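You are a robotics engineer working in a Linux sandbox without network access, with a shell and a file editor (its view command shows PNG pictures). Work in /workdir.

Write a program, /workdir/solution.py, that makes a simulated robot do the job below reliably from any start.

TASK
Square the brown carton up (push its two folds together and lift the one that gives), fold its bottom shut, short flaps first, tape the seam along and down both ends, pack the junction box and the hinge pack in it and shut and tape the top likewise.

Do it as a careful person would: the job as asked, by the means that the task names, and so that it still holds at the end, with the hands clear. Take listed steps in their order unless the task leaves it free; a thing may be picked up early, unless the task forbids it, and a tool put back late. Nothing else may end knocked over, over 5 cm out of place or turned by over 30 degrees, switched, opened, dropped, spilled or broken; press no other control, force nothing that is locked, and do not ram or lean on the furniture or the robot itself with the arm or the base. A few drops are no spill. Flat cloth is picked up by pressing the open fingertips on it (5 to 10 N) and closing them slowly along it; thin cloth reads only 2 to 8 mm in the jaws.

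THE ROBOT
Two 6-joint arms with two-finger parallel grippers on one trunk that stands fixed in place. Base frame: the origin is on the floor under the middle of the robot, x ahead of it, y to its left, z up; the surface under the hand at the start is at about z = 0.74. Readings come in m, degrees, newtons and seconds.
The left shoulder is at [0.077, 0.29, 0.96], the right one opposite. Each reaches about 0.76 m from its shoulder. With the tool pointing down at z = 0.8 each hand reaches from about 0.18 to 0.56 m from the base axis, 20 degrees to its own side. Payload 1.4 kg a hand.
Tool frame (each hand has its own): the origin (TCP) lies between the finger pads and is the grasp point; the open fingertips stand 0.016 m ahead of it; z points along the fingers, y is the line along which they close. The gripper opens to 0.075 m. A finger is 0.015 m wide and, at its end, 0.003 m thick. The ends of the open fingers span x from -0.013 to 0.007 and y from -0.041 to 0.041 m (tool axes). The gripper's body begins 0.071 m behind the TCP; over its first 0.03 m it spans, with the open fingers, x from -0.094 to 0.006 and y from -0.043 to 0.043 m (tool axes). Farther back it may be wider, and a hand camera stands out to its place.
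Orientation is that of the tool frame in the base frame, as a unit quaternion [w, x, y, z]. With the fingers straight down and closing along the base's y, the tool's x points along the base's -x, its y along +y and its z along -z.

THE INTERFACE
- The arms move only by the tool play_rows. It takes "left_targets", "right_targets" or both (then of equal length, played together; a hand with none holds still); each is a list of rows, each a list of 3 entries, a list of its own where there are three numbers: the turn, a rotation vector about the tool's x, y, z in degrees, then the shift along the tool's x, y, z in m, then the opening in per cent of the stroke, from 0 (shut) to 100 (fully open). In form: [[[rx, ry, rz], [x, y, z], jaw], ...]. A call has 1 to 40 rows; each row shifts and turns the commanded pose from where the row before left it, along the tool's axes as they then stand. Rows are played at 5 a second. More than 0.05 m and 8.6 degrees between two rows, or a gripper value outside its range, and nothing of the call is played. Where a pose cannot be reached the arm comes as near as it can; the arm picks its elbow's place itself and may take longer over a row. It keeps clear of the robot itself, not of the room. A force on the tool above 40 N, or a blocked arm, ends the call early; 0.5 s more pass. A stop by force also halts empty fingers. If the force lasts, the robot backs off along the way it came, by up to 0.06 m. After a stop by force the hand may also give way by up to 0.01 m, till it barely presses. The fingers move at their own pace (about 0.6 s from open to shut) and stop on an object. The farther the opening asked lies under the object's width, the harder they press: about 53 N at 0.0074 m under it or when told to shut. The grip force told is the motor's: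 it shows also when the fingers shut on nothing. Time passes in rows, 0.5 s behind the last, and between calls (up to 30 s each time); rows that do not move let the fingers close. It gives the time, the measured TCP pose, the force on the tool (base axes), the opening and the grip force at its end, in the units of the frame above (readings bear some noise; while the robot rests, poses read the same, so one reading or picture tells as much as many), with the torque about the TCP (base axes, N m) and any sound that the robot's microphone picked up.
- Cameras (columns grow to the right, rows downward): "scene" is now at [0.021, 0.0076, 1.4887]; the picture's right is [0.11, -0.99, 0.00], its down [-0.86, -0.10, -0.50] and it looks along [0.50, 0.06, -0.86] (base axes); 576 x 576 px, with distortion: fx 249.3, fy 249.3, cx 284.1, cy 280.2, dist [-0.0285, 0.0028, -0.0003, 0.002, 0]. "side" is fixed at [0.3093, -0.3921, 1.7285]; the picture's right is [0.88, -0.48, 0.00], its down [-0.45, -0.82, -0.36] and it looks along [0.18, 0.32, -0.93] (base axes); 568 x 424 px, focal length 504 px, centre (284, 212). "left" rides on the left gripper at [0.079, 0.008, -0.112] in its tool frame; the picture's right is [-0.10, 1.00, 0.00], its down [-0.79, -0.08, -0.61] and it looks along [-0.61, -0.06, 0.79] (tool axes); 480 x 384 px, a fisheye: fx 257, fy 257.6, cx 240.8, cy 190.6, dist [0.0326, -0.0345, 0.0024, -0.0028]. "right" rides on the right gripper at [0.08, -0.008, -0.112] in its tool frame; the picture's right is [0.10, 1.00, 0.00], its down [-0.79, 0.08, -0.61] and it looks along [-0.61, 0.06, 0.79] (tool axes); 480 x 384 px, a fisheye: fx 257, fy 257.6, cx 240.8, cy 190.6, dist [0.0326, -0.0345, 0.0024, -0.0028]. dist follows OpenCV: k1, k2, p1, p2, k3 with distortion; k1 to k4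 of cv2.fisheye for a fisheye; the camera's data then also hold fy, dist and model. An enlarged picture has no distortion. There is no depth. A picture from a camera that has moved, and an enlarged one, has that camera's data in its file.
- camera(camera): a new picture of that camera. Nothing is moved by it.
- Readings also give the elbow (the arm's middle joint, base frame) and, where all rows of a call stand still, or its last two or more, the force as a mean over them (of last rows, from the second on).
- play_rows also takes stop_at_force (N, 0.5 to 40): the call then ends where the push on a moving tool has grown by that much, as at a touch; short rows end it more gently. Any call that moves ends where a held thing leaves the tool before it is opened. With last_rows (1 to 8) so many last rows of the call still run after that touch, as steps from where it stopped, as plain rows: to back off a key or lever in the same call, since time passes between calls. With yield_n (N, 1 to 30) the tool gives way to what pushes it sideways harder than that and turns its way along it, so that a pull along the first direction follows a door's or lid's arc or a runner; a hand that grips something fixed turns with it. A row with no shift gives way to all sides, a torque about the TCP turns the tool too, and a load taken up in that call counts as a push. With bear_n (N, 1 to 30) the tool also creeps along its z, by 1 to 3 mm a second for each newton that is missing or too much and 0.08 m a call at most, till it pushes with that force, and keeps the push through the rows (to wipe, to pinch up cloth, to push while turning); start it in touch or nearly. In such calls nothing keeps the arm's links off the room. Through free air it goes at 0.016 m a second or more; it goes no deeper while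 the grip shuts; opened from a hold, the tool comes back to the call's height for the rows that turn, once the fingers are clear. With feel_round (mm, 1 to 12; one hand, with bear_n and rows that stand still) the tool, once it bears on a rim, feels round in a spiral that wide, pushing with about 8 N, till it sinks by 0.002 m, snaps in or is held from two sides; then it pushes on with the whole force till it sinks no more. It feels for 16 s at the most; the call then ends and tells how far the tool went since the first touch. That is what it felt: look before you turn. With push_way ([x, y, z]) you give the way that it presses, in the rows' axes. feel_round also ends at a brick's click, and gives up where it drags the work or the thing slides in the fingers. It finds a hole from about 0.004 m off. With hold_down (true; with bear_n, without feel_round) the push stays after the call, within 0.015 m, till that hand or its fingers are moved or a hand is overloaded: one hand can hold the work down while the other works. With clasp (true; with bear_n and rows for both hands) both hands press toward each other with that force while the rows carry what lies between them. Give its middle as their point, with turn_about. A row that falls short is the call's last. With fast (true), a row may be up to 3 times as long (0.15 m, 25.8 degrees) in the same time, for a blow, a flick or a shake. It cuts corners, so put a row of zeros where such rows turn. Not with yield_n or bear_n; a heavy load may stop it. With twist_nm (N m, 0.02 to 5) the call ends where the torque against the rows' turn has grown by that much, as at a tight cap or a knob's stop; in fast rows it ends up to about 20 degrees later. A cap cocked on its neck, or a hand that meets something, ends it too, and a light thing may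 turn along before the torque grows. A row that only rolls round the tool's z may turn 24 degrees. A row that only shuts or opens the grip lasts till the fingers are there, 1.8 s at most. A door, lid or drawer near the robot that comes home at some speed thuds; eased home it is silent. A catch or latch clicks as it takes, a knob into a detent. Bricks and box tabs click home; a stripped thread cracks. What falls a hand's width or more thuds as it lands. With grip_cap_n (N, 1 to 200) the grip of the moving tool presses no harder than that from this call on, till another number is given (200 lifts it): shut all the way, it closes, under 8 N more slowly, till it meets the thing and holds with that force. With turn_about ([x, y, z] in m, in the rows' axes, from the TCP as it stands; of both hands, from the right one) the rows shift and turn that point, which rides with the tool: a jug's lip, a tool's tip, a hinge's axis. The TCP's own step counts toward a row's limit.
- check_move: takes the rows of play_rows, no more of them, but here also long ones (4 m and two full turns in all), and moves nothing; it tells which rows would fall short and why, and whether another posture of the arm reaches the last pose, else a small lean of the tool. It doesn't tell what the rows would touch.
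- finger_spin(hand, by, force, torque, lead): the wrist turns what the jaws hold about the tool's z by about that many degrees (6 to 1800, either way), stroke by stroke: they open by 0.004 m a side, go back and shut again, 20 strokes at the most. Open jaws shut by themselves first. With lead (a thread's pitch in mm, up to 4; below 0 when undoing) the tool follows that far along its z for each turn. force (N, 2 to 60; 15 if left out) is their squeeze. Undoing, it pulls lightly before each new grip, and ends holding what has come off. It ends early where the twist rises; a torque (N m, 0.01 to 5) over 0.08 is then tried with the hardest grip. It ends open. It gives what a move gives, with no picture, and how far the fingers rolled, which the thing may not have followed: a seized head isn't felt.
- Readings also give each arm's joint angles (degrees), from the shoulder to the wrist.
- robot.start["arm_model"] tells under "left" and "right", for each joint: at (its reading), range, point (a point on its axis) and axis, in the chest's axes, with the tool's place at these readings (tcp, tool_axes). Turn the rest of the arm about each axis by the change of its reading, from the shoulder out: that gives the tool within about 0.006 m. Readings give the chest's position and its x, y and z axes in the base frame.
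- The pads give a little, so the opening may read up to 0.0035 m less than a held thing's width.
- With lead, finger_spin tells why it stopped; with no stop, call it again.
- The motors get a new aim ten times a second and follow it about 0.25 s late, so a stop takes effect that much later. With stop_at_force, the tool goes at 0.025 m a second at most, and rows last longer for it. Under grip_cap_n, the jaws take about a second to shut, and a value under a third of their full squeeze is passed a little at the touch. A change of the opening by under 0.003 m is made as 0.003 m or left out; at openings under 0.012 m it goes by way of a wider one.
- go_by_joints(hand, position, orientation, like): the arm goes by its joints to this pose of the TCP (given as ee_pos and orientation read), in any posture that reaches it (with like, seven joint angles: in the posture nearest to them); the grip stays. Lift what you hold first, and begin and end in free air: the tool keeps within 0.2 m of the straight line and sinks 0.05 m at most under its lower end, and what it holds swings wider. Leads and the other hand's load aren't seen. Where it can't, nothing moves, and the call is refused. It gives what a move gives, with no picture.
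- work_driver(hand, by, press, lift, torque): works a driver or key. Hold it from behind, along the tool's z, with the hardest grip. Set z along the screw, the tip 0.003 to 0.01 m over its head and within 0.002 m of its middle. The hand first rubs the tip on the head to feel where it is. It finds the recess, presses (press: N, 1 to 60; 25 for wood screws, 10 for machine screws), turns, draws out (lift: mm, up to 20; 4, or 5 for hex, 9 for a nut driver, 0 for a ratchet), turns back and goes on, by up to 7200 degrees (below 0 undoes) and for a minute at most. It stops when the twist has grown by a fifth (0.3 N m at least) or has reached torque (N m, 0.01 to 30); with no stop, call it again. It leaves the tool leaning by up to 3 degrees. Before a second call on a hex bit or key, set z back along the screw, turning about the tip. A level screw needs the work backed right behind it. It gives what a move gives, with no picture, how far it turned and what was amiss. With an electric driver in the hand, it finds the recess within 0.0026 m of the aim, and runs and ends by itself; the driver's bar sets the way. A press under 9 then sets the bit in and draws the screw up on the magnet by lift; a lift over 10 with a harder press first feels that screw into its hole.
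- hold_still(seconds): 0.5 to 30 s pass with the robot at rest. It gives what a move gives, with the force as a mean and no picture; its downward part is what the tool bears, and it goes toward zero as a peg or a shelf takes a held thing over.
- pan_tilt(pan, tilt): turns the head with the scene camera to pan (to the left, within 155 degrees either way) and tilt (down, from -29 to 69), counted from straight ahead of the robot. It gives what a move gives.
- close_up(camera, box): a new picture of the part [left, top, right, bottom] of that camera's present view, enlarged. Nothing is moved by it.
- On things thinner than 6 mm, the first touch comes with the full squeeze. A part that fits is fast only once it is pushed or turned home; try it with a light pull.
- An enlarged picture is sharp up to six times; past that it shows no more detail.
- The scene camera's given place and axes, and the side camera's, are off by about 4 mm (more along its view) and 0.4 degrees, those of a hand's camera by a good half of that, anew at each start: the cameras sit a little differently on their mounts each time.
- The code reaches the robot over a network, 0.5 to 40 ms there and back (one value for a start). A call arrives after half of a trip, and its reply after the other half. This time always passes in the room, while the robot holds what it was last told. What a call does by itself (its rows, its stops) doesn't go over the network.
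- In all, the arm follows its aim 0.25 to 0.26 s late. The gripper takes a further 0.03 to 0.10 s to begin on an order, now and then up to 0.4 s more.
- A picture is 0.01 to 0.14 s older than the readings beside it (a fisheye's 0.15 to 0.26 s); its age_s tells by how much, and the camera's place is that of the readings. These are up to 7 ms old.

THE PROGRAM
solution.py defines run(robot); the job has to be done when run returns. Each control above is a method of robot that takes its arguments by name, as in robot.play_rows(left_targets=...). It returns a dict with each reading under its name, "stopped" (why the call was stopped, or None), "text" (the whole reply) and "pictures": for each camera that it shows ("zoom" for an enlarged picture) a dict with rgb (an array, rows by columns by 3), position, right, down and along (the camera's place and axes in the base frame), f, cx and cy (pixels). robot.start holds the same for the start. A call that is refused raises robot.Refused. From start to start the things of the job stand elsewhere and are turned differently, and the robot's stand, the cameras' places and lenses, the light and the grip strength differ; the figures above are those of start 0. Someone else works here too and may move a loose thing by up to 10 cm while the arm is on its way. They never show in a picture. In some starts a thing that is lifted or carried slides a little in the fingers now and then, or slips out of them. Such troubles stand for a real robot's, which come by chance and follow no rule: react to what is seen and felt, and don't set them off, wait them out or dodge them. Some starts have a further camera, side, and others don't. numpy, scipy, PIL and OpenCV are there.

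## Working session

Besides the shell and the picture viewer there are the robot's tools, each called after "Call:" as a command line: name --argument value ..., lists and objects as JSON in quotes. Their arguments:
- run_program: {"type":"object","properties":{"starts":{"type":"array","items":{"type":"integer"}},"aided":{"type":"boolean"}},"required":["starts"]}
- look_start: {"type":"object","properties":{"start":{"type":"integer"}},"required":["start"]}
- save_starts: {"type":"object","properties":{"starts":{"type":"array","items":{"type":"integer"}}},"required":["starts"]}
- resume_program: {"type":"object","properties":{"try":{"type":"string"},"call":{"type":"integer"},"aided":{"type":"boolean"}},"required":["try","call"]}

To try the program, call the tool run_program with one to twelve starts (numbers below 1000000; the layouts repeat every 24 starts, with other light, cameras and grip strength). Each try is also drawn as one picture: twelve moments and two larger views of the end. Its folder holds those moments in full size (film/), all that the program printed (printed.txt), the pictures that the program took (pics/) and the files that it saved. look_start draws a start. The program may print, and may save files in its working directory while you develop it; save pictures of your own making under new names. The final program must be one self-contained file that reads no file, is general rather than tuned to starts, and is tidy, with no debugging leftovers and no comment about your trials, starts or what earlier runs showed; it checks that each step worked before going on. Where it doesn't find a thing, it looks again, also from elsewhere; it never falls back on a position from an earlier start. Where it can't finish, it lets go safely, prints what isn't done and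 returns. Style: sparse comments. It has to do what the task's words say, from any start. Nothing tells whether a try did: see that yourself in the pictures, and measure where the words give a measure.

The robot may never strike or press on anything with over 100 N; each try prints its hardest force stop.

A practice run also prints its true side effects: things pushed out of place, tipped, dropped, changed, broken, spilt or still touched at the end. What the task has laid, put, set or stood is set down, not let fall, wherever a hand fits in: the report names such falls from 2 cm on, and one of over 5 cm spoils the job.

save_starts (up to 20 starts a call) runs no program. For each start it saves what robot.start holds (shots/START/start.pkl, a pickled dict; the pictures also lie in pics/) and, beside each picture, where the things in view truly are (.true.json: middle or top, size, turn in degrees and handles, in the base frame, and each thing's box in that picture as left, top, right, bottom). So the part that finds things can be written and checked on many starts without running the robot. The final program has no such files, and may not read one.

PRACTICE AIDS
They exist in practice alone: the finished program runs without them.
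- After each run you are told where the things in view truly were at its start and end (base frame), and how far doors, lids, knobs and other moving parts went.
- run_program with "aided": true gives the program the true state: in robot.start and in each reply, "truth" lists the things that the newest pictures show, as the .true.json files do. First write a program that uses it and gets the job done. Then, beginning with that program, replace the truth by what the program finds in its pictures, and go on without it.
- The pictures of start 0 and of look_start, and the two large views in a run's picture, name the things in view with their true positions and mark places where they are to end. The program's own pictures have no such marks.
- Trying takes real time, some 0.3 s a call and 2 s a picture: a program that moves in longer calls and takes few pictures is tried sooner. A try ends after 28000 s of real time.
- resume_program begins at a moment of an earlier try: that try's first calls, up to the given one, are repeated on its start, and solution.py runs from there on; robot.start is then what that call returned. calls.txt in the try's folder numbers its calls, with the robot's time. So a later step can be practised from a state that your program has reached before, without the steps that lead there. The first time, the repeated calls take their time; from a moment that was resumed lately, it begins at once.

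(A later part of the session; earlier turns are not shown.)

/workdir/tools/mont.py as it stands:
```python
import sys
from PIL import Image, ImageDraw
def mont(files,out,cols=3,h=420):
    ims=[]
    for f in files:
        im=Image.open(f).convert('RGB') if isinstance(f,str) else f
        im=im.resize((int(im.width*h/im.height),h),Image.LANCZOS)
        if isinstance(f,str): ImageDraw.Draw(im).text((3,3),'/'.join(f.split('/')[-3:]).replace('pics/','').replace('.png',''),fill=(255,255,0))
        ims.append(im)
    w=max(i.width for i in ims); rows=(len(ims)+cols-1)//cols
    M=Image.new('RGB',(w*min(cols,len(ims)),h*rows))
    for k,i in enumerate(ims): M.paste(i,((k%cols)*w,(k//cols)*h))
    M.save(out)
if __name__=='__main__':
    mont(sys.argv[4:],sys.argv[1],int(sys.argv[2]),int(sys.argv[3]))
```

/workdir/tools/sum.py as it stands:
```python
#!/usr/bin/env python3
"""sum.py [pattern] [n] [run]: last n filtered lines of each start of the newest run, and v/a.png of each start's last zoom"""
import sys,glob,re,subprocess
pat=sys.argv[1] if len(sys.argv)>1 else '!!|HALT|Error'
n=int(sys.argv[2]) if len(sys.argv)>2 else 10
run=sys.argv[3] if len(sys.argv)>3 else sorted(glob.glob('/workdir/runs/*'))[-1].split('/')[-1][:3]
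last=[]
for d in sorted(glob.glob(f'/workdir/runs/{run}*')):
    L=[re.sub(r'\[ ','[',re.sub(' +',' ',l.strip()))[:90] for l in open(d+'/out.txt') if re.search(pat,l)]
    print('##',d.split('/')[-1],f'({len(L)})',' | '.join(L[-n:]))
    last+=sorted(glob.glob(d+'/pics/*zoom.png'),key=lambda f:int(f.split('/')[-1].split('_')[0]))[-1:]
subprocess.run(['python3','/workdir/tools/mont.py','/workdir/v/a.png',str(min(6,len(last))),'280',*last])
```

Call:
run_program --starts '[2,4,5,7,9,10,11,12]' --aided true

```text
start 2: the program ran to its end; ended at 1036 s after 591 calls; force stops 0; side effects: none; picture: runs/119_start2/film.png
truly, at the start (base frame, m): brown carton middle [0.451, -0.108, 0.741], turned -91.0 degrees; junction box middle [0.464, 0.092, 0.761], turned -3.0 degrees; brown carton inside top [0.411, -0.108, 0.813], turned -91.0 degrees; hinge pack middle [0.573, 0.054, 0.757], turned 57.0 degrees; brown carton back bottom flap middle [0.368, -0.247, 0.75], turned to 0.0 degrees (shut 90.0, open 0.0); brown carton front bottom flap middle [0.37, -0.107, 0.741], turned to 0.0 degrees (shut 90.0, open 0.0); brown carton back wall middle [0.449, -0.248, 0.75], turned to 178.0 degrees (shut 90.0, open 0.0); brown carton left bottom flap middle [0.374, -0.077, 0.748], turned to 0.0 degrees (shut 90.0, open 0.0); brown carton left wall middle [0.451, -0.078, 0.748], turned to 2.0 degrees (shut 90.0, open 0.0); brown carton back top flap middle [0.53, -0.249, 0.75], turned to 0.0 degrees (shut 90.0, open 0.0); brown carton front top flap middle [0.532, -0.109, 0.741], turned to 0.0 degrees (shut 90.0, open 0.0); brown carton left top flap middle [0.529, -0.079, 0.748], turned to 0.0 degrees (shut 90.0, open 0.0); red tape gun middle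 [0.415, -0.498, 0.769], turned 11.0 degrees; leaflet middle [0.757, -0.242, 0.872], turned -103.0 degrees
truly, at the end (base frame, m): brown carton middle [0.382, -0.008, 0.787], turned 70.0 degrees; junction box middle [0.409, -0.036, 0.767], turned 71.0 degrees; brown carton inside top [0.449, -0.033, 0.747], turned 70.0 degrees; hinge pack middle [0.463, -0.056, 0.763], turned 73.0 degrees; red tape gun middle [0.424, -0.505, 0.769], turned 12.0 degrees
truly, parts that move: brown carton back bottom flap turns from 90 (shut) to 0 (open) degrees: 0 at the start, -27.2 to 90.4 on the way, 90 at the end; brown carton front bottom flap turns from 90 (shut) to 0 (open) degrees: 0 at the start, -0.5 to 90.4 on the way, 90 at the end; brown carton back wall turns from 90 (shut) to 0 (open) degrees: 178 at the start, 45 to 178 on the way, 92.7 at the end; brown carton left bottom flap turns from 90 (shut) to 0 (open) degrees: 0 at the start, 0 to 102.8 on the way, 89.7 at the end; brown carton left wall turns from 90 (shut) to 0 (open) degrees: 2 at the start, 2 to 135 on the way, 87.3 at the end; brown carton back top flap turns from 90 (shut) to 0 (open) degrees: 0 at the start, -3.1 to 90.4 on the way, 90.3 at the end; brown carton front top flap turns from 90 (shut) to 0 (open) degrees: 0 at the start, -1.6 to 90.4 on the way, 90.3 at the end; brown carton left top flap turns from 90 (shut) to 0 (open) degrees: 0 at the start, -3 to 101 on the way, 90 at the end

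start 4: the program ran to its end; ended at 1062 s after 615 calls; force stops 0; side effects: none; picture: runs/119_start4/film.png
truly, at the start (base frame, m): brown carton middle [0.497, -0.076, 0.751], turned -59.0 degrees; junction box middle [0.411, 0.196, 0.771], turned -165.0 degrees; brown carton inside top [0.463, -0.096, 0.823], turned -59.0 degrees; hinge pack middle [0.579, 0.193, 0.767], turned -120.0 degrees; brown carton left bottom flap middle [0.415, -0.09, 0.758], turned to 0.0 degrees (shut 90.0, open 0.0); brown carton front bottom flap middle [0.427, -0.118, 0.751], turned to 0.0 degrees (shut 90.0, open 0.0); brown carton left wall middle [0.481, -0.05, 0.758], turned to 2.0 degrees (shut 90.0, open 0.0); brown carton back bottom flap middle [0.499, -0.238, 0.76], turned to 0.0 degrees (shut 90.0, open 0.0); brown carton left top flap middle [0.548, -0.01, 0.758], turned to 0.0 degrees (shut 90.0, open 0.0); brown carton back wall middle [0.569, -0.196, 0.76], turned to 178.0 degrees (shut 90.0, open 0.0); brown carton front top flap middle [0.567, -0.034, 0.751], turned to 0.0 degrees (shut 90.0, open 0.0); brown carton back top flap middle [0.638, -0.154, 0.76], turned to 0.0 degrees (shut 90.0, open 0.0); red tape gun middle [0.558, -0.368, 0.779], turned -9.0 degrees
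truly, at the end (base frame, m): brown carton middle [0.412, -0.007, 0.797], turned 64.0 degrees; junction box middle [0.444, -0.041, 0.777], turned -114.0 degrees; brown carton inside top [0.476, -0.039, 0.757], turned 64.0 degrees; hinge pack middle [0.486, -0.082, 0.774], turned -114.0 degrees
truly, parts that move: brown carton left bottom flap turns from 90 (shut) to 0 (open) degrees: 0 at the start, 0 to 102.9 on the way, 89.7 at the end; brown carton front bottom flap turns from 90 (shut) to 0 (open) degrees: 0 at the start, -0.4 to 90.3 on the way, 90 at the end; brown carton left wall turns from 90 (shut) to 0 (open) degrees: 2 at the start, 2 to 135 on the way, 88.2 at the end; brown carton back bottom flap turns from 90 (shut) to 0 (open) degrees: 0 at the start, -38.5 to 90.4 on the way, 90 at the end; brown carton left top flap turns from 90 (shut) to 0 (open) degrees: 0 at the start, -1.5 to 99.7 on the way, 90 at the end; brown carton back wall turns from 90 (shut) to 0 (open) degrees: 178 at the start, 45 to 178 on the way, 91.8 at the end; brown carton front top flap turns from 90 (shut) to 0 (open) degrees: 0 at the start, -0.2 to 90.4 on the way, 90.3 at the end; brown carton back top flap turns from 90 (shut) to 0 (open) degrees: 0 at the start, -1.5 to 90.4 on the way, 90.3 at the end

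start 5: the program ran to its end; ended at 999 s after 590 calls; force stops 0; side effects: none; picture: runs/119_start5/film.png
truly, at the start (base frame, m): brown carton middle [0.451, -0.142, 0.738], turned -101.0 degrees; junction box middle [0.484, 0.085, 0.757], turned 159.0 degrees; brown carton inside top [0.412, -0.134, 0.809], turned -101.0 degrees; hinge pack middle [0.627, 0.098, 0.753], turned -151.0 degrees; brown carton back bottom flap middle [0.343, -0.263, 0.746], turned to 0.0 degrees (shut 90.0, open 0.0); brown carton back wall middle [0.423, -0.279, 0.746], turned to 178.0 degrees (shut 90.0, open 0.0); brown carton front bottom flap middle [0.371, -0.126, 0.738], turned to 0.0 degrees (shut 90.0, open 0.0); brown carton left bottom flap middle [0.381, -0.097, 0.744], turned to 0.0 degrees (shut 90.0, open 0.0); brown carton left wall middle [0.457, -0.113, 0.744], turned to 2.0 degrees (shut 90.0, open 0.0); brown carton back top flap middle [0.503, -0.295, 0.746], turned to 0.0 degrees (shut 90.0, open 0.0); brown carton front top flap middle [0.531, -0.158, 0.738], turned to 0.0 degrees (shut 90.0, open 0.0); brown carton left top flap middle [0.533, -0.128, 0.744], turned to 0.0 degrees (shut 90.0, open 0.0); red tape gun middle [0.431, -0.527, 0.765], turned -1.0 degrees
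truly, at the end (base frame, m): brown carton middle [0.394, 0.014, 0.783], turned 73.0 degrees; junction box middle [0.413, -0.018, 0.769], turned -104.0 degrees; brown carton inside top [0.463, -0.006, 0.744], turned 73.0 degrees; hinge pack middle [0.474, -0.03, 0.759], turned -101.0 degrees; red tape gun middle [0.438, -0.536, 0.765], turned -2.0 degrees
truly, parts that move: brown carton back bottom flap turns from 90 (shut) to 0 (open) degrees: 0 at the start, -25.8 to 90.4 on the way, 90 at the end; brown carton back wall turns from 90 (shut) to 0 (open) degrees: 178 at the start, 45 to 178 on the way, 92.6 at the end; brown carton front bottom flap turns from 90 (shut) to 0 (open) degrees: 0 at the start, 0 to 90.4 on the way, 90 at the end; brown carton left bottom flap turns from 90 (shut) to 0 (open) degrees: 0 at the start, 0 to 106 on the way, 89.7 at the end; brown carton left wall turns from 90 (shut) to 0 (open) degrees: 2 at the start, 2 to 135 on the way, 87.4 at the end; brown carton back top flap turns from 90 (shut) to 0 (open) degrees: 0 at the start, -14.7 to 90.4 on the way, 90.3 at the end; brown carton front top flap turns from 90 (shut) to 0 (open) degrees: 0 at the start, -2.1 to 90.4 on the way, 90.3 at the end; brown carton left top flap turns from 90 (shut) to 0 (open) degrees: 0 at the start, -2.8 to 105.9 on the way, 90 at the end

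start 7: the program ran to its end; ended at 844 s after 473 calls; force stops 0; side effects: none; picture: runs/119_start7/film.png
truly, at the start (base frame, m): brown carton middle [0.485, -0.274, 0.737], turned -92.0 degrees; junction box middle [0.453, -0.063, 0.757], turned 105.0 degrees; brown carton inside top [0.445, -0.272, 0.809], turned -92.0 degrees; hinge pack middle [0.606, -0.019, 0.753], turned 84.0 degrees; brown carton front bottom flap middle [0.403, -0.271, 0.737], turned to 0.0 degrees (shut 90.0, open 0.0); brown carton left bottom flap middle [0.409, -0.241, 0.744], turned to 0.0 degrees (shut 90.0, open 0.0); brown carton back bottom flap middle [0.398, -0.41, 0.746], turned to 0.0 degrees (shut 90.0, open 0.0); brown carton left wall middle [0.486, -0.244, 0.744], turned to 2.0 degrees (shut 90.0, open 0.0); brown carton back wall middle [0.479, -0.414, 0.746], turned to 178.0 degrees (shut 90.0, open 0.0); brown carton left top flap middle [0.563, -0.247, 0.744], turned to 0.0 degrees (shut 90.0, open 0.0); brown carton front top flap middle [0.566, -0.277, 0.737], turned to 0.0 degrees (shut 90.0, open 0.0); brown carton back top flap middle [0.56, -0.417, 0.746], turned to 0.0 degrees (shut 90.0, open 0.0)
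truly, at the end (base frame, m): brown carton middle [0.548, 0.008, 0.783], turned -53.0 degrees; junction box middle [0.582, 0.17, 0.757], turned 163.0 degrees; brown carton inside top [0.491, -0.035, 0.743], turned -53.0 degrees; hinge pack middle [0.591, 0.09, 0.753], turned 131.0 degrees; brown carton left top flap middle [0.432, 0.045, 0.861], turned to 1.2 degrees (shut 90.0, open 0.0); brown carton back top flap middle [0.436, -0.081, 0.864], turned to 0.8 degrees (shut 90.0, open 0.0); brown carton left wall middle [0.431, 0.045, 0.783], turned to 88.4 degrees (shut 90.0, open 0.0); brown carton front top flap middle [0.548, 0.007, 0.864], turned to 1.2 degrees (shut 90.0, open 0.0); brown carton right top flap middle [0.552, -0.118, 0.861], turned to 1.3 degrees (shut 90.0, open 0.0); brown carton back wall middle [0.435, -0.081, 0.783], turned to 91.6 degrees (shut 90.0, open 0.0); brown carton left bottom flap middle [0.453, 0.017, 0.741], turned to 89.9 degrees (shut 90.0, open 0.0); brown carton right wall middle [0.553, -0.118, 0.783], turned to 88.4 degrees (shut 90.0, open 0.0); brown carton front bottom flap middle [0.52, -0.014, 0.738], turned to 90.3 degrees (shut 90.0, open 0.0); brown carton back bottom flap middle [0.464, -0.06, 0.738], turned to 90.3 degrees (shut 90.0, open 0.0); brown carton right bottom flap middle [0.531, -0.09, 0.741], turned to 89.9 degrees (shut 90.0, open 0.0)
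truly, parts that move: brown carton front bottom flap turns from 90 (shut) to 0 (open) degrees: 0 at the start, -0.2 to 90.4 on the way, 90.3 at the end; brown carton left bottom flap turns from 90 (shut) to 0 (open) degrees: 0 at the start, 0 to 102.6 on the way, 89.9 at the end; brown carton back bottom flap turns from 90 (shut) to 0 (open) degrees: 0 at the start, -42.6 to 90.4 on the way, 90.3 at the end; brown carton left wall turns from 90 (shut) to 0 (open) degrees: 2 at the start, 2 to 135 on the way, 88.4 at the end; brown carton back wall turns from 90 (shut) to 0 (open) degrees: 178 at the start, 45 to 178 on the way, 91.6 at the end; brown carton left top flap turns from 90 (shut) to 0 (open) degrees: 0 at the start, -1.5 to 2.8 on the way, 1.2 at the end; brown carton front top flap turns from 90 (shut) to 0 (open) degrees: 0 at the start, -0.9 to 5.1 on the way, 1.2 at the end; brown carton back top flap turns from 90 (shut) to 0 (open) degrees: 0 at the start, -0.3 to 2 on the way, 0.8 at the end

start 9: the program ran to its end; ended at 1003 s after 589 calls; force stops 0; side effects: none; picture: runs/119_start9/film.png
truly, at the start (base frame, m): junction box middle [0.472, 0.145, 0.756], turned 92.0 degrees; brown carton inside top [0.461, -0.028, 0.809], turned -104.0 degrees; hinge pack middle [0.566, 0.19, 0.752], turned -95.0 degrees; red tape gun middle [0.518, -0.466, 0.764], turned 9.0 degrees; brown carton right bottom flap middle [0.384, -0.184, 0.739], turned to -0.0 degrees (shut 90.0, open 0.0); brown carton right wall middle [0.459, -0.203, 0.739], turned to 2.0 degrees (shut 90.0, open 0.0); brown carton right top flap middle [0.534, -0.221, 0.739], turned to -0.0 degrees (shut 90.0, open 0.0); brown carton back bottom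 flap middle [0.387, -0.154, 0.746], turned to 0.0 degrees (shut 90.0, open 0.0); brown carton back wall middle [0.466, -0.174, 0.746], turned to 178.0 degrees (shut 90.0, open 0.0); brown carton back top flap middle [0.545, -0.193, 0.746], turned to 0.0 degrees (shut 90.0, open 0.0)
truly, at the end (base frame, m): brown carton middle [0.388, -0.021, 0.782], turned 75.0 degrees; junction box middle [0.423, -0.051, 0.763], turned -104.0 degrees; brown carton inside top [0.457, -0.04, 0.743], turned 75.0 degrees; hinge pack middle [0.472, -0.077, 0.759], turned 77.0 degrees
truly, parts that move: brown carton right bottom flap turns from 90 (shut) to 0 (open) degrees: -0 at the start, -0.1 to 155.2 on the way, 89.7 at the end; brown carton right wall turns from 90 (shut) to 0 (open) degrees: 2 at the start, 2 to 92.9 on the way, 88.7 at the end; brown carton right top flap turns from 90 (shut) to 0 (open) degrees: -0 at the start, -0 to 154.6 on the way, 90.1 at the end; brown carton back bottom flap turns from 90 (shut) to 0 (open) degrees: 0 at the start, -27.9 to 90.4 on the way, 90 at the end; brown carton back wall turns from 90 (shut) to 0 (open) degrees: 178 at the start, 45 to 178 on the way, 91.3 at the end; brown carton back top flap turns from 90 (shut) to 0 (open) degrees: 0 at the start, -1.9 to 90.4 on the way, 90.3 at the end; brown carton left bottom flap turns from 90 (shut) to 0 (open) degrees: 0 at the start, 0 to 97 on the way, 89.7 at the end; brown carton left wall turns from 90 (shut) to 0 (open) degrees: 2 at the start, 2 to 135 on the way, 88.7 at the end

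start 10: the program ran to its end; ended at 997 s after 588 calls; force stops 0; side effects: none; picture: runs/119_start10/film.png
truly, at the start (base frame, m): brown carton middle [0.485, -0.015, 0.75], turned -84.0 degrees; junction box middle [0.399, 0.188, 0.769], turned -84.0 degrees; brown carton inside top [0.446, -0.019, 0.822], turned -84.0 degrees; hinge pack middle [0.544, 0.283, 0.765], turned 23.0 degrees; brown carton right bottom flap middle [0.425, -0.192, 0.753], turned to -0.0 degrees (shut 90.0, open 0.0); red tape gun middle [0.555, -0.399, 0.777], turned 6.0 degrees; brown carton back bottom flap middle [0.418, -0.162, 0.759], turned to 0.0 degrees (shut 90.0, open 0.0); brown carton back wall middle [0.499, -0.154, 0.759], turned to 178.0 degrees (shut 90.0, open 0.0)
truly, at the end (base frame, m): brown carton middle [0.382, -0.023, 0.796], turned 77.0 degrees; junction box middle [0.422, -0.05, 0.776], turned 78.0 degrees; brown carton inside top [0.452, -0.04, 0.756], turned 77.0 degrees; hinge pack middle [0.47, -0.078, 0.772], turned 76.0 degrees
truly, parts that move: brown carton right bottom flap turns from 90 (shut) to 0 (open) degrees: -0 at the start, -0.1 to 154 on the way, 89.7 at the end; brown carton back bottom flap turns from 90 (shut) to 0 (open) degrees: 0 at the start, -40.5 to 90.4 on the way, 90 at the end; brown carton back wall turns from 90 (shut) to 0 (open) degrees: 178 at the start, 45 to 178 on the way, 92.7 at the end; brown carton left wall turns from 90 (shut) to 0 (open) degrees: 2 at the start, 2 to 135 on the way, 87.3 at the end; brown carton left bottom flap turns from 90 (shut) to 0 (open) degrees: 0 at the start, 0 to 106.4 on the way, 89.7 at the end; brown carton left top flap turns from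 90 (shut) to 0 (open) degrees: 0 at the start, -1.3 to 103.3 on the way, 90 at the end; brown carton front bottom flap turns from 90 (shut) to 0 (open) degrees: 0 at the start, 0 to 90.4 on the way, 90 at the end; brown carton front top flap turns from 90 (shut) to 0 (open) degrees: 0 at the start, -1.1 to 90.4 on the way, 90.3 at the end

start 11: the program ran to its end; ended at 1050 s after 605 calls; force stops 0; side effects: none; picture: runs/119_start11/film.png
truly, at the start (base frame, m): brown carton middle [0.356, -0.25, 0.733], turned -115.0 degrees; junction box middle [0.441, 0.071, 0.752], turned -9.0 degrees; brown carton inside top [0.32, -0.233, 0.805], turned -115.0 degrees; hinge pack middle [0.548, 0.014, 0.748], turned 42.0 degrees; brown carton back wall middle [0.297, -0.377, 0.742], turned to 178.0 degrees (shut 90.0, open 0.0); brown carton back bottom flap middle [0.223, -0.342, 0.742], turned to 0.0 degrees (shut 90.0, open 0.0); brown carton back top flap middle [0.371, -0.411, 0.742], turned to 0.0 degrees (shut 90.0, open 0.0); brown carton front bottom flap middle [0.283, -0.216, 0.733], turned to 0.0 degrees (shut 90.0, open 0.0); brown carton left wall middle [0.369, -0.223, 0.74], turned to 2.0 degrees (shut 90.0, open 0.0); brown carton left bottom flap middle [0.299, -0.19, 0.74], turned to 0.0 degrees (shut 90.0, open 0.0); brown carton front top flap middle [0.43, -0.285, 0.733], turned to 0.0 degrees (shut 90.0, open 0.0); brown carton left top flap middle [0.439, -0.256, 0.74], turned to 0.0 degrees (shut 90.0, open 0.0); red tape gun middle [0.371, -0.604, 0.76], turned -24.0 degrees; leaflet middle [0.698, -0.28, 0.864], turned -107.0 degrees
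truly, at the end (base frame, m): brown carton middle [0.404, -0.01, 0.779], turned 64.0 degrees; junction box middle [0.437, -0.046, 0.759], turned 63.0 degrees; brown carton inside top [0.468, -0.042, 0.739], turned 64.0 degrees; hinge pack middle [0.483, -0.089, 0.756], turned -115.0 degrees; red tape gun middle [0.377, -0.619, 0.76], turned -25.0 degrees
truly, parts that move: brown carton back wall turns from 90 (shut) to 0 (open) degrees: 178 at the start, 45 to 178 on the way, 92.6 at the end; brown carton back bottom flap turns from 90 (shut) to 0 (open) degrees: 0 at the start, -31.9 to 90.4 on the way, 90 at the end; brown carton back top flap turns from 90 (shut) to 0 (open) degrees: 0 at the start, -13 to 90.4 on the way, 90.3 at the end; brown carton front bottom flap turns from 90 (shut) to 0 (open) degrees: 0 at the start, -0.3 to 90.4 on the way, 90 at the end; brown carton left wall turns from 90 (shut) to 0 (open) degrees: 2 at the start, 2 to 135 on the way, 87.4 at the end; brown carton left bottom flap turns from 90 (shut) to 0 (open) degrees: 0 at the start, 0 to 103.9 on the way, 89.7 at the end; brown carton front top flap turns from 90 (shut) to 0 (open) degrees: 0 at the start, -0.4 to 90.4 on the way, 90.3 at the end; brown carton left top flap turns from 90 (shut) to 0 (open) degrees: 0 at the start, -2.4 to 100.8 on the way, 90 at the end

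start 12: the program ran to its end; ended at 1063 s after 609 calls; force stops 0; side effects: none; picture: runs/119_start12/film.png
truly, at the start (base frame, m): brown carton middle [0.54, -0.177, 0.732], turned -120.0 degrees; junction box middle [0.508, 0.024, 0.751], turned -85.0 degrees; brown carton inside top [0.506, -0.158, 0.804], turned -120.0 degrees; hinge pack middle [0.652, 0.101, 0.747], turned 86.0 degrees; brown carton back bottom flap middle [0.4, -0.259, 0.741], turned to 0.0 degrees (shut 90.0, open 0.0); brown carton back wall middle [0.471, -0.299, 0.741], turned to 178.0 degrees (shut 90.0, open 0.0); brown carton front bottom flap middle [0.47, -0.137, 0.732], turned to 0.0 degrees (shut 90.0, open 0.0); brown carton left bottom flap middle [0.488, -0.113, 0.738], turned to 0.0 degrees (shut 90.0, open 0.0); brown carton back top flap middle [0.542, -0.339, 0.741], turned to 0.0 degrees (shut 90.0, open 0.0); brown carton left wall middle [0.555, -0.151, 0.738], turned to 2.0 degrees (shut 90.0, open 0.0); brown carton front top flap middle [0.611, -0.218, 0.732], turned to 0.0 degrees (shut 90.0, open 0.0); brown carton left top flap middle [0.623, -0.189, 0.738], turned to 0.0 degrees (shut 90.0, open 0.0); red tape gun middle [0.511, -0.5, 0.759], turned 1.0 degrees
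truly, at the end (base frame, m): brown carton middle [0.417, -0.008, 0.778], turned 66.0 degrees; junction box middle [0.444, -0.033, 0.758], turned 67.0 degrees; brown carton inside top [0.483, -0.037, 0.738], turned 66.0 degrees; hinge pack middle [0.495, -0.067, 0.754], turned -111.0 degrees
truly, parts that move: brown carton back bottom flap turns from 90 (shut) to 0 (open) degrees: 0 at the start, -36 to 90.4 on the way, 90 at the end; brown carton back wall turns from 90 (shut) to 0 (open) degrees: 178 at the start, 45 to 178 on the way, 90.6 at the end; brown carton front bottom flap turns from 90 (shut) to 0 (open) degrees: 0 at the start, -0.5 to 90.4 on the way, 90 at the end; brown carton left bottom flap turns from 90 (shut) to 0 (open) degrees: 0 at the start, 0 to 106.5 on the way, 89.7 at the end; brown carton back top flap turns from 90 (shut) to 0 (open) degrees: 0 at the start, -2.4 to 90.4 on the way, 90.3 at the end; brown carton left wall turns from 90 (shut) to 0 (open) degrees: 2 at the start, 2 to 135 on the way, 89.4 at the end; brown carton front top flap turns from 90 (shut) to 0 (open) degrees: 0 at the start, -1.2 to 90.4 on the way, 90.3 at the end; brown carton left top flap turns from 90 (shut) to 0 (open) degrees: 0 at the start, -2.4 to 106 on the way, 90 at the end
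```

```bash
cd /workdir; python3 tools/sum.py '!!|HALT|Error|DONE|contents' 14 | sed 's/DONE [a-z ]*/D/g; s/stopped stopped in//g' | cut -c1-900
```

```text
## 119_start10 (12) D42 48 | D95 162 | D311 503 | D341 572 | contents 0.006 | contents 0.0099 | D373 640 | !! again carton 0.5893824551920691 | !! again carton 0.831972 | !! route left 4.6 -1 | !! route right 2.9 -1 | D585 990
## 119_start11 (13) D42 49 | D116 211 | D324 540 | !! route right 6.0 19 | !! again carton 0.8489994 | !! again carton 0.7809351 | D360 629 | contents 0.0069 | contents 0.0128 | D392 696 | !! again carton 0.6694398155688923 | !! again carton 0.8321283 | D602 1043
## 119_start12 (13) D42 48 | !! again hinge pack 2.2989282608032227 | D129 246 | D337 574 | !! route right 4.2 24 | D367 646 | contents 0.0062 | contents 0.0106 | D399 714 | !! again carton 0.6886721680420105 | !! route left 5.0 -1 | !! route right 3.0 -2 | D606 1056
## 119_start2 (12) D42 50 | D116 208 | D324 548 | !! route right 7.3 15 | !! route right 2.1 0 | D354 622 | contents 0.0068 | contents 0.0109 | D386 691 | !! again carton 0.6760626979414093 | !! route left 3.2 -1 | D588 1028
## 119_start4 (14) D42 49 | !! again junction box 1.3326740264892578 | D98 166 | D306 501 | !! route right 7.4 17 | D336 574 | contents 0.0056 | !! again junction box 1.288832664489746 | contents 0.007 | D395 690 | !! again carton 0.7273002496107555 | !! route left 5.0 -1 | !! route right 2.7 -1 | D612 1055
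## 119_start5 (11) D42 49 | D110 189 | D318 518 | !! route right 7.8 11 | D353 600 | contents 0.0066 | contents 0.0095 | D385 669 | !! again carton 0.670017951083298 | !! route left 3.1 -1 | D587 992
## 119_start7 (16) !! recover the thing has left the hand | !! again junction box 0.5015007257461548 | !l-7 !! recover the flap is not in the hand | D172 345 | !!  row 10 (right hand): the held thing left the tool; the commanded pos | !! recover stopped in row 10 (right hand) | !! again tape gun 0.0 | !! again tape gun 0.0 | D427 745 | !! route right 6.7 24 | !! again carton 0.8356584 | D460 824 | !! again hinge pack 0.6735841631889343 | HALT the hinge pack is not to be seen
## 119_start9 (14) D42 48 | D110 194 | D318 523 | !! route right 6.1 21 | D348 595 | contents 0.0058 | contents 0.0078 | D380 662 | !! again carton 0.7598761330441433 | !! att left 0.23 | !! att right 0.21 | !! route left 4.7 -1 | !! route right 3.6 -1 | D586 996
```

```bash
cd /workdir && wc -l src/*.py && cat src/job.py
```

```text
   132 src/bot.py
    30 src/box.py
   251 src/dev.py
   241 src/eye.py
   135 src/goods.py
   220 src/job.py
   149 src/kin.py
    78 src/move.py
   105 src/plan.py
   187 src/shut.py
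   166 src/square.py
   203 src/tape.py
   164 src/turn.py
    31 src/work.py
  2092 total


SIGN = {"left": 1, "right": -1}
PARK = {"left": pose((0.2, 0.47, 1.0), down(50, 10)), "right": pose((0.12, -0.5, 1.0), down(-70, 10))}
SURVEY = ((0.44, 0.12, -0.28, 0.92, 0, 15, 0), (0.33, 0.12, -0.22, 0.97, -20, 30, -20), (0.36, 0.3, -0.48, 0.9, -50, 20, -50),
          (0.48, 0.28, -0.44, 0.88, -85, 5, -85), (0.5, 0.24, -0.2, 0.95, -60, 45, -10), (0.44, 0.2, -0.08, 0.9, -95, 35, -80),
          (0.5, 0.14, -0.12, 0.88, -25, 40, -30), (0.42, -0.04, -0.34, 0.9, -10, 45, -75), (0.42, 0.07, -0.33, 0.9, 55, 20, -20),
          (0.46, 0.26, -0.42, 0.85, -85, 52, -5))
GOODS = {"hinge pack": vec(0.085, 0.05, 0.034) / 2, "junction box": vec(0.102, 0.054, 0.042) / 2}
WHOLE = vec(0.52, -0.1, 0.74), 1.2
GUN_HEIGHT = 0.029
GUN_RED = [np.r_[CUBE * (0.0625, 0.012, 0.01), CUBE * (0.0625, 0.007, 0.015)] + X * 0.002,
           np.column_stack([*arc(0.036, np.arange(0, 360, 15)), np.zeros(24)]) + (0.126, 0.027, 0.025)]


def planar(x, z):
    return pose((x[0], x[1], z), rot(Z, x[2]))


def corners(solids):
    return [at(P, CUBE * half) for P, half in solids]


class Job:
    def __init__(self, bot):
        self.bot, self.robot = bot, bot.robot
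        self.z, self.things = 0.74, {}

    def move(self, jaws=None, rest=0, **goals):
        self.bot.play(**{s: self.bot.swing(s, T) for s, T in goals.items()}, jaws=jaws, rest=rest)

    def zoom(self, point, size):
        u, v = project(self.scene, point)
        half = size / 2 * self.scene["f"] / ((point - self.scene["position"]) @ self.scene["along"])
        box = np.clip([u - half, v - half, u + half, v + half], 0, self.pixels).round().astype(int).tolist()
        cam = self.robot.close_up(camera="scene", box=box)["pictures"]["zoom"]
        return placed({k: cam[k] for k in ("rgb", "f", "cx", "cy")}, view(self.scene))

    def look(self, point, size):
        """An enlarged picture with masks of what stands on the bench in it."""
        cam = self.zoom(point, size)
        clear = 1 - cover(cam, corners([self.leaflet]))
        bench = cover(cam, [at(self.bench, (CUBE + (1, -1, 0)) * (0.3, 0.57, 0) + (0.005, -0.005, 0))])
        bench &= 1 - cover(cam, [part for s in SIDES for part in limbs(s, self.bot.hand(s), self.bot.opening(s))])
        stuff = kinds(cam["rgb"], self.wood)
        self.latest = dict(cam, shade=shade(cam["rgb"]), bench=bench, pale=stuff["grey"] + stuff["blue"], **{k: mask * clear for k, mask in stuff.items()})
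        return self.latest

    def glance(self, side):
        mount, wood = self.eyes[side]
        cam = placed(dict(self.robot.camera(camera=side)["pictures"][side].items()), self.bot.hand(side) @ mount)
        return dict(cam, **kinds(cam["rgb"], wood))

    def chart(self, top):
        """Finds the bench's near left corner and the leaflet in the top view; gives where the bench is bare."""
        self.wood = commonest(tint(top[200:480, 300:900]))
        stuff = kinds(top, self.wood)
        front = front_edge(top, stuff, vec(0.55, -0.15, self.z))
        x, y, _ = np.moveaxis(at(inv(front), grid(self.z)), -1, 0)
        wooden = np.histogram(y, np.arange(0, 1, 0.005), weights=(1 - stuff["grey"] - stuff["blue"]) * (abs(x - 0.25) < 0.25))[0]
        end = 0.005 * np.argmax(wooden < 0.35 * wooden.max())
        self.bench, y = front @ pose(Y * end), y - end
        paper = cv2.morphologyEx(np.uint8(stuff["grey"] * (x > 0.2) * (x < 0.62) * (y < -0.02) * (y > -1.1)), cv2.MORPH_OPEN, np.ones((5, 5)))
        outline = max(cv2.findContours(paper, cv2.RETR_EXTERNAL, cv2.CHAIN_APPROX_SIMPLE)[0], key=cv2.contourArea)
        ring = [grid(self.z)[i, j] for (j, i), in cv2.approxPolyDP(cv2.convexHull(outline), 6, True)]
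        a, b = max(zip(ring, np.roll(ring, -1, 0)), key=lambda edge: edge[1][1] - edge[0][1])
        self.foot = pose((a + b) / 2, rot(Z, heading(b - a) - 90))
        self.leaflet = self.foot @ pose(R=rot(Y, 27)) @ pose((0.008, 0, 0.148)), vec(0.012, np.linalg.norm(b - a) / 2 + 0.005, 0.155)
        return (stuff["wood"] > 0) & (x > 0) & (y < 0)

    def survey(self):
        bot = self.bot
        self.move(**PARK)
        self.robot.pan_tilt(pan=-10, tilt=58)
        self.scene = dict(self.robot.camera(camera="scene")["pictures"]["scene"].items())
        self.pixels = len(self.scene["rgb"])
        cams = [self.scene] + [self.zoom(vec(0.52, y, self.z), 0.55) for y in (0.2, -0.48, -0.14)]
        top = mosaic(cams, self.z)
        bare = cv2.medianBlur(np.uint8(self.chart(top)), 9) > 0
        shots, slips = [], {s: [] for s in SIDES}
        for x, *ys, z, yaw, lean, toward in SURVEY:
            goals = {s: pose((x, y, z), down(SIGN[s] * yaw, lean, SIGN[s] * toward)) for s, y in zip(SIDES, ys)}
            near = max(0.05 - clearance(s, T, [self.leaflet], 0.075, bot.cargo[s]) for s, T in goals.items())
            self.move(rest=1, **{s: shifted(T, -X * max(near, 0) * 1.3) for s, T in goals.items()})
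            for s in SIDES:
                cam = dict(self.robot.camera(camera=s)["pictures"][s].items())
                q, mount = ik(s, bot.read(s))[0], inv(bot.read(s)) @ view(cam)
                guess = placed(cam, fk(s, q + np.mean(slips[s] or [0], 0)) @ mount)
                found = locate(guess, top, self.z, bare, (30 if slips[s] else 80, 8, 3))
                if found:
                    shots.append((s, q, mount, cam, *found[1:]))
                    slips[s].append(ik(s, view(found[0]) @ inv(mount))[0] - q)
        if min(map(len, slips.values())) < 3:
            raise Halt("the hand cameras do not make out the bench")
        doubt = [max(1, np.linalg.norm(logm(fk(s, np.mean(slips[s], 0))[:3, :3] @ FLANGE.T)) / 0.055) for s in SIDES]
        self.scene, self.z, bot.errors = calibrate(self.scene, self.z, shots, doubt)
        self.chart(mosaic([placed(cam, view(self.scene)) for cam in cams], self.z))
        self.scene.pop("rgb")
        SLIP.update({s: arm[:6] for s, arm in bot.errors.items()})
        print("calib", [len(s[4]) for s in shots], np.round(doubt, 1), "z", round(self.z, 4), [np.degrees(a[:6]).round(1) for a in bot.errors.values()]); self.shots = shots if hasattr(bot, "fake") else None
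        bot.cmd = {s: bot.hand(s) for s in SIDES}
        self.eyes = {s: (nudged(mount, bot.errors[s][18:]), np.median(tint(cam["rgb"])[tuple(np.int32(pixels).T[::-1])], 0))
                     for s, _, mount, cam, _, pixels in shots[::-1]}
        self.move(**PARK)
        cam = self.look(*WHOLE)
        self.G = self.find_gun(cam)[1]
        self.carton = self.find_flat(self.look(self.find_flat(cam)[:3, 3] - Z * 0.07, 0.5)), 2, np.zeros(8)
        for name in GOODS:
            self.things[name] = self.find_good(cam, name)[1:]
            self.good(name)
        self.gun_place = self.gun()

    def find_flat(self, cam):
        shapes = corners((pose(Z * (SHORT / 2 + BOARD)) @ P, half) for P, half in boards(2, np.zeros(8)))
        weight = cam["card"] - cam["wood"]
        _, x = seek(cam, lambda x: covered(cam, at(planar(x, self.z), shapes), weight), cam["card"], Z * self.z, 0.25, range(-180, 0, 15))
        slots = np.array([(-0.03, v, 0.011) for v in np.r_[0.055:0.11:0.005, -0.11:-0.055:0.005]])
        light = lambda x: np.min([sample(cam, at(planar(x, self.z), slots + X * u)[None])[0].mean() for u in np.arange(-0.004, 0.0041, 0.001)])
        return planar(min(x, x + (0, 0, 180), key=light), self.z + SHORT / 2 + BOARD)

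    def find_good(self, cam, name):
        """The junction box is a mirror: only its top differs from the bench."""
        others = cover(cam, corners((P, half + 0.002) for n, (P, half) in self.things.items() if n != name))
        pale, best = (cam["grey"] + cam["blue"]) * cam["bench"] * (1 - others), (0,)
        weight = pale - cam["wood"] - cam["card"] + (cam["blue"] if name == "hinge pack" else 0)
        for half in (GOODS[name], GOODS[name][[0, 2, 1]]):
            def score(x):
                box = at(planar(x, self.z + half[2]), CUBE * half)
                return cv2.mean(weight, cover(cam, [box if name == "hinge pack" else box[1::2]]))[0] + contrast(cam, box[[1, 3, 7, 5, 1]])
            value, x = seek(cam, score, pale * cam["blue"] if name == "hinge pack" else pale, Z * (self.z + 1.6 * half[2]), 0.07, range(0, 180, 15), 3)
            if value > best[0]:
                best = value, planar(x, self.z + half[2]), half
        return best

    def find_gun(self, cam):
        """The gun, lying on either side, by its red handle and hub."""
        weight, found = cam["red"] - cam["wood"] - cam["tape"] - cam["card"], []
        for up, z, middle in ((1, self.z + GUN_HEIGHT, 0.07), (-1, self.z + GUN_HEIGHT - 0.006, 0.01)):
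            score = lambda x: covered(cam, [at(planar(x, z), s * (1, up, 1)) for s in GUN_RED], weight)
            value, x = seek(cam, score, cam["red"], vec(middle, 0.012 * up, z + 0.016), 0.2, range(-180, 180, 15))
            found.append((value / max(cam["red"].sum(), 500), planar(x, z) @ np.diag((1, up, up, 1))))
        return max(found, key=lambda one: one[0])

    def find_carton(self, cam, K, angle, flaps):
        weight, posture = cam["card"] - cam["wood"], pose(Z * K[2, 3], K[:3, :3])
        shapes = at(posture, corners(boards(angle, flaps)))
        score = lambda x, shapes: covered(cam, at(planar(x, 0), shapes), weight) / cam["f"] ** 2
        _, x = seek(cam, lambda x: score(x, shapes), cam["card"], shapes.mean((0, 1)), 0.22, range(-36, 37, 12))
        x = climb(lambda x: score(x, at(posture, corners(boards(x[3], flaps)))), np.r_[x, angle], vec(0.004, 0.004, 2, 4))[1]
        mask = cover(cam, at(planar(x, 0) @ posture, corners(boards(x[3], flaps))))
        seen = (cam["card"] * mask).sum()
        return (seen - (cam["wood"] * mask).sum()) / max((cam["card"] * (cam["bench"] | mask)).sum(), 0.4 * mask.sum(), 1), planar(x, 0) @ posture, x[3], flaps

    def search(self, name, find, point, size, enough):
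        """Looks where the thing was, and failing that over the whole bench with the arms drawn aside."""
        found = find(self.look(point, size))
        if found[0] < enough or np.linalg.norm(found[1][:2, 3] - point[:2]) > size / 4:
            print("!! again", name, found[0])
            if found[0] < enough:
                self.stand_back()
                found = find(self.look(*WHOLE))
            found = find(self.look(found[1][:3, 3], size * 1.2))
            if found[0] < enough * 0.8:
                raise Halt(f"the {name} is not to be seen")
        if found[0] < enough * 1.1: print(f"<{name} {found[0]:.2f}>", end=" ")
        return found[1:]

    def good(self, name):
        self.things[name] = self.search(name, lambda cam: self.find_good(cam, name), self.things[name][0][:3, 3], 0.32, 1.35)
        return self.things[name]

    def gun(self):
        self.G, = self.search("tape gun", self.find_gun, at(self.G, X * 0.06), 0.45, 0.62)
        return self.G

    def see(self, *beliefs):
        """The carton's pose, the angle of its walls and those of its flaps, in whichever believed posture fits best."""
        beliefs = beliefs or [self.carton]
        find = lambda cam: max((self.find_carton(cam, *belief) for belief in beliefs), key=lambda found: found[0])
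        K, angle, flaps = self.search("carton", find, beliefs[0][0][:3, 3], 0.46, 0.85)
        if K[1, 0] > 0 and K[2, 1] > 0.7:
            K, flaps = K @ pose((0, 0, arc(SHORT, angle)[1] - SHORT), rot(Y, 180)), flaps[[2, 3, 0, 1, 6, 7, 4, 5]]
        self.carton = K, angle, flaps
        return self.carton

    def find_flaps(self, cam, K, angle, flaps):
        """The upper flaps' angles by the edges between the boards; near the believed ones unless the picture is plainly against that."""
        (below, beside), found, weight = edges(cam), flaps.copy(), (cam["card"] - cam["wood"]) / 10
        for i in (4, 6, 5, 7) * 2:
            if i % 2 and max(found[[4, 6]]) > 24:
                found[i] = 90
                continue
            sheets = [(K @ P, half + X * BOARD) for P, half in boards(angle, bent(found, {i: 0}))]
            P, half = sheets.pop(4 + i)
            layers = np.array([0 * weight] + [nearness(cam, *sheet) for sheet in sheets])
            front, others = layers.max(0), np.uint8(layers.argmax(0))

            def score(a):
                faces = np.where(nearness(cam, P @ pose(-Y * FLAP / 2, rot(X, a)) @ pose(Y * FLAP / 2), half) > front, np.uint8(99), others)
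                borders = below[1:][faces[1:] != faces[:-1]].sum() + beside[:, 1:][faces[:, 1:] != faces[:, :-1]].sum()
                return borders + weight[faces > 0].sum() + 40 / (1 + ((a - flaps[i]) / 15) ** 2)
            found[i] = max(range(0, 106, 3) if i % 2 else [*(range(30, 52, 3) if i == 6 and found[4] > 80 else range(-27, 64, 3)), 90], key=score)
        return found

    def see_flaps(self):
        for _ in range(2):
            K, angle, flaps = self.see()
            if min(flaps[4:]) > 85 and self.taped(-0.01, 0.01) > 0.8:
                break
            self.carton = K, angle, self.find_flaps(self.latest, K, angle, flaps); print("flaps", self.carton[2][4:])
            if abs(self.carton[2] - flaps)[::2].max() < 8:
                break

    def taped(self, start, end):
        """The share of this stretch of the seam that is redder than the card beside it."""
        K, cam = self.carton[0], self.latest
        strips = np.array([[(u, HEIGHT, v) for u in np.linspace(start, end, 40)] for v in (-0.008, 0.008, -0.048, 0.048)])
        red = sample(cam, at(K, strips), cam["shade"])[0][..., 0]
        share = np.mean(red[:2] > np.median(red[2:]) + 0.05); print("taped", round(share, 2))
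        return share
```

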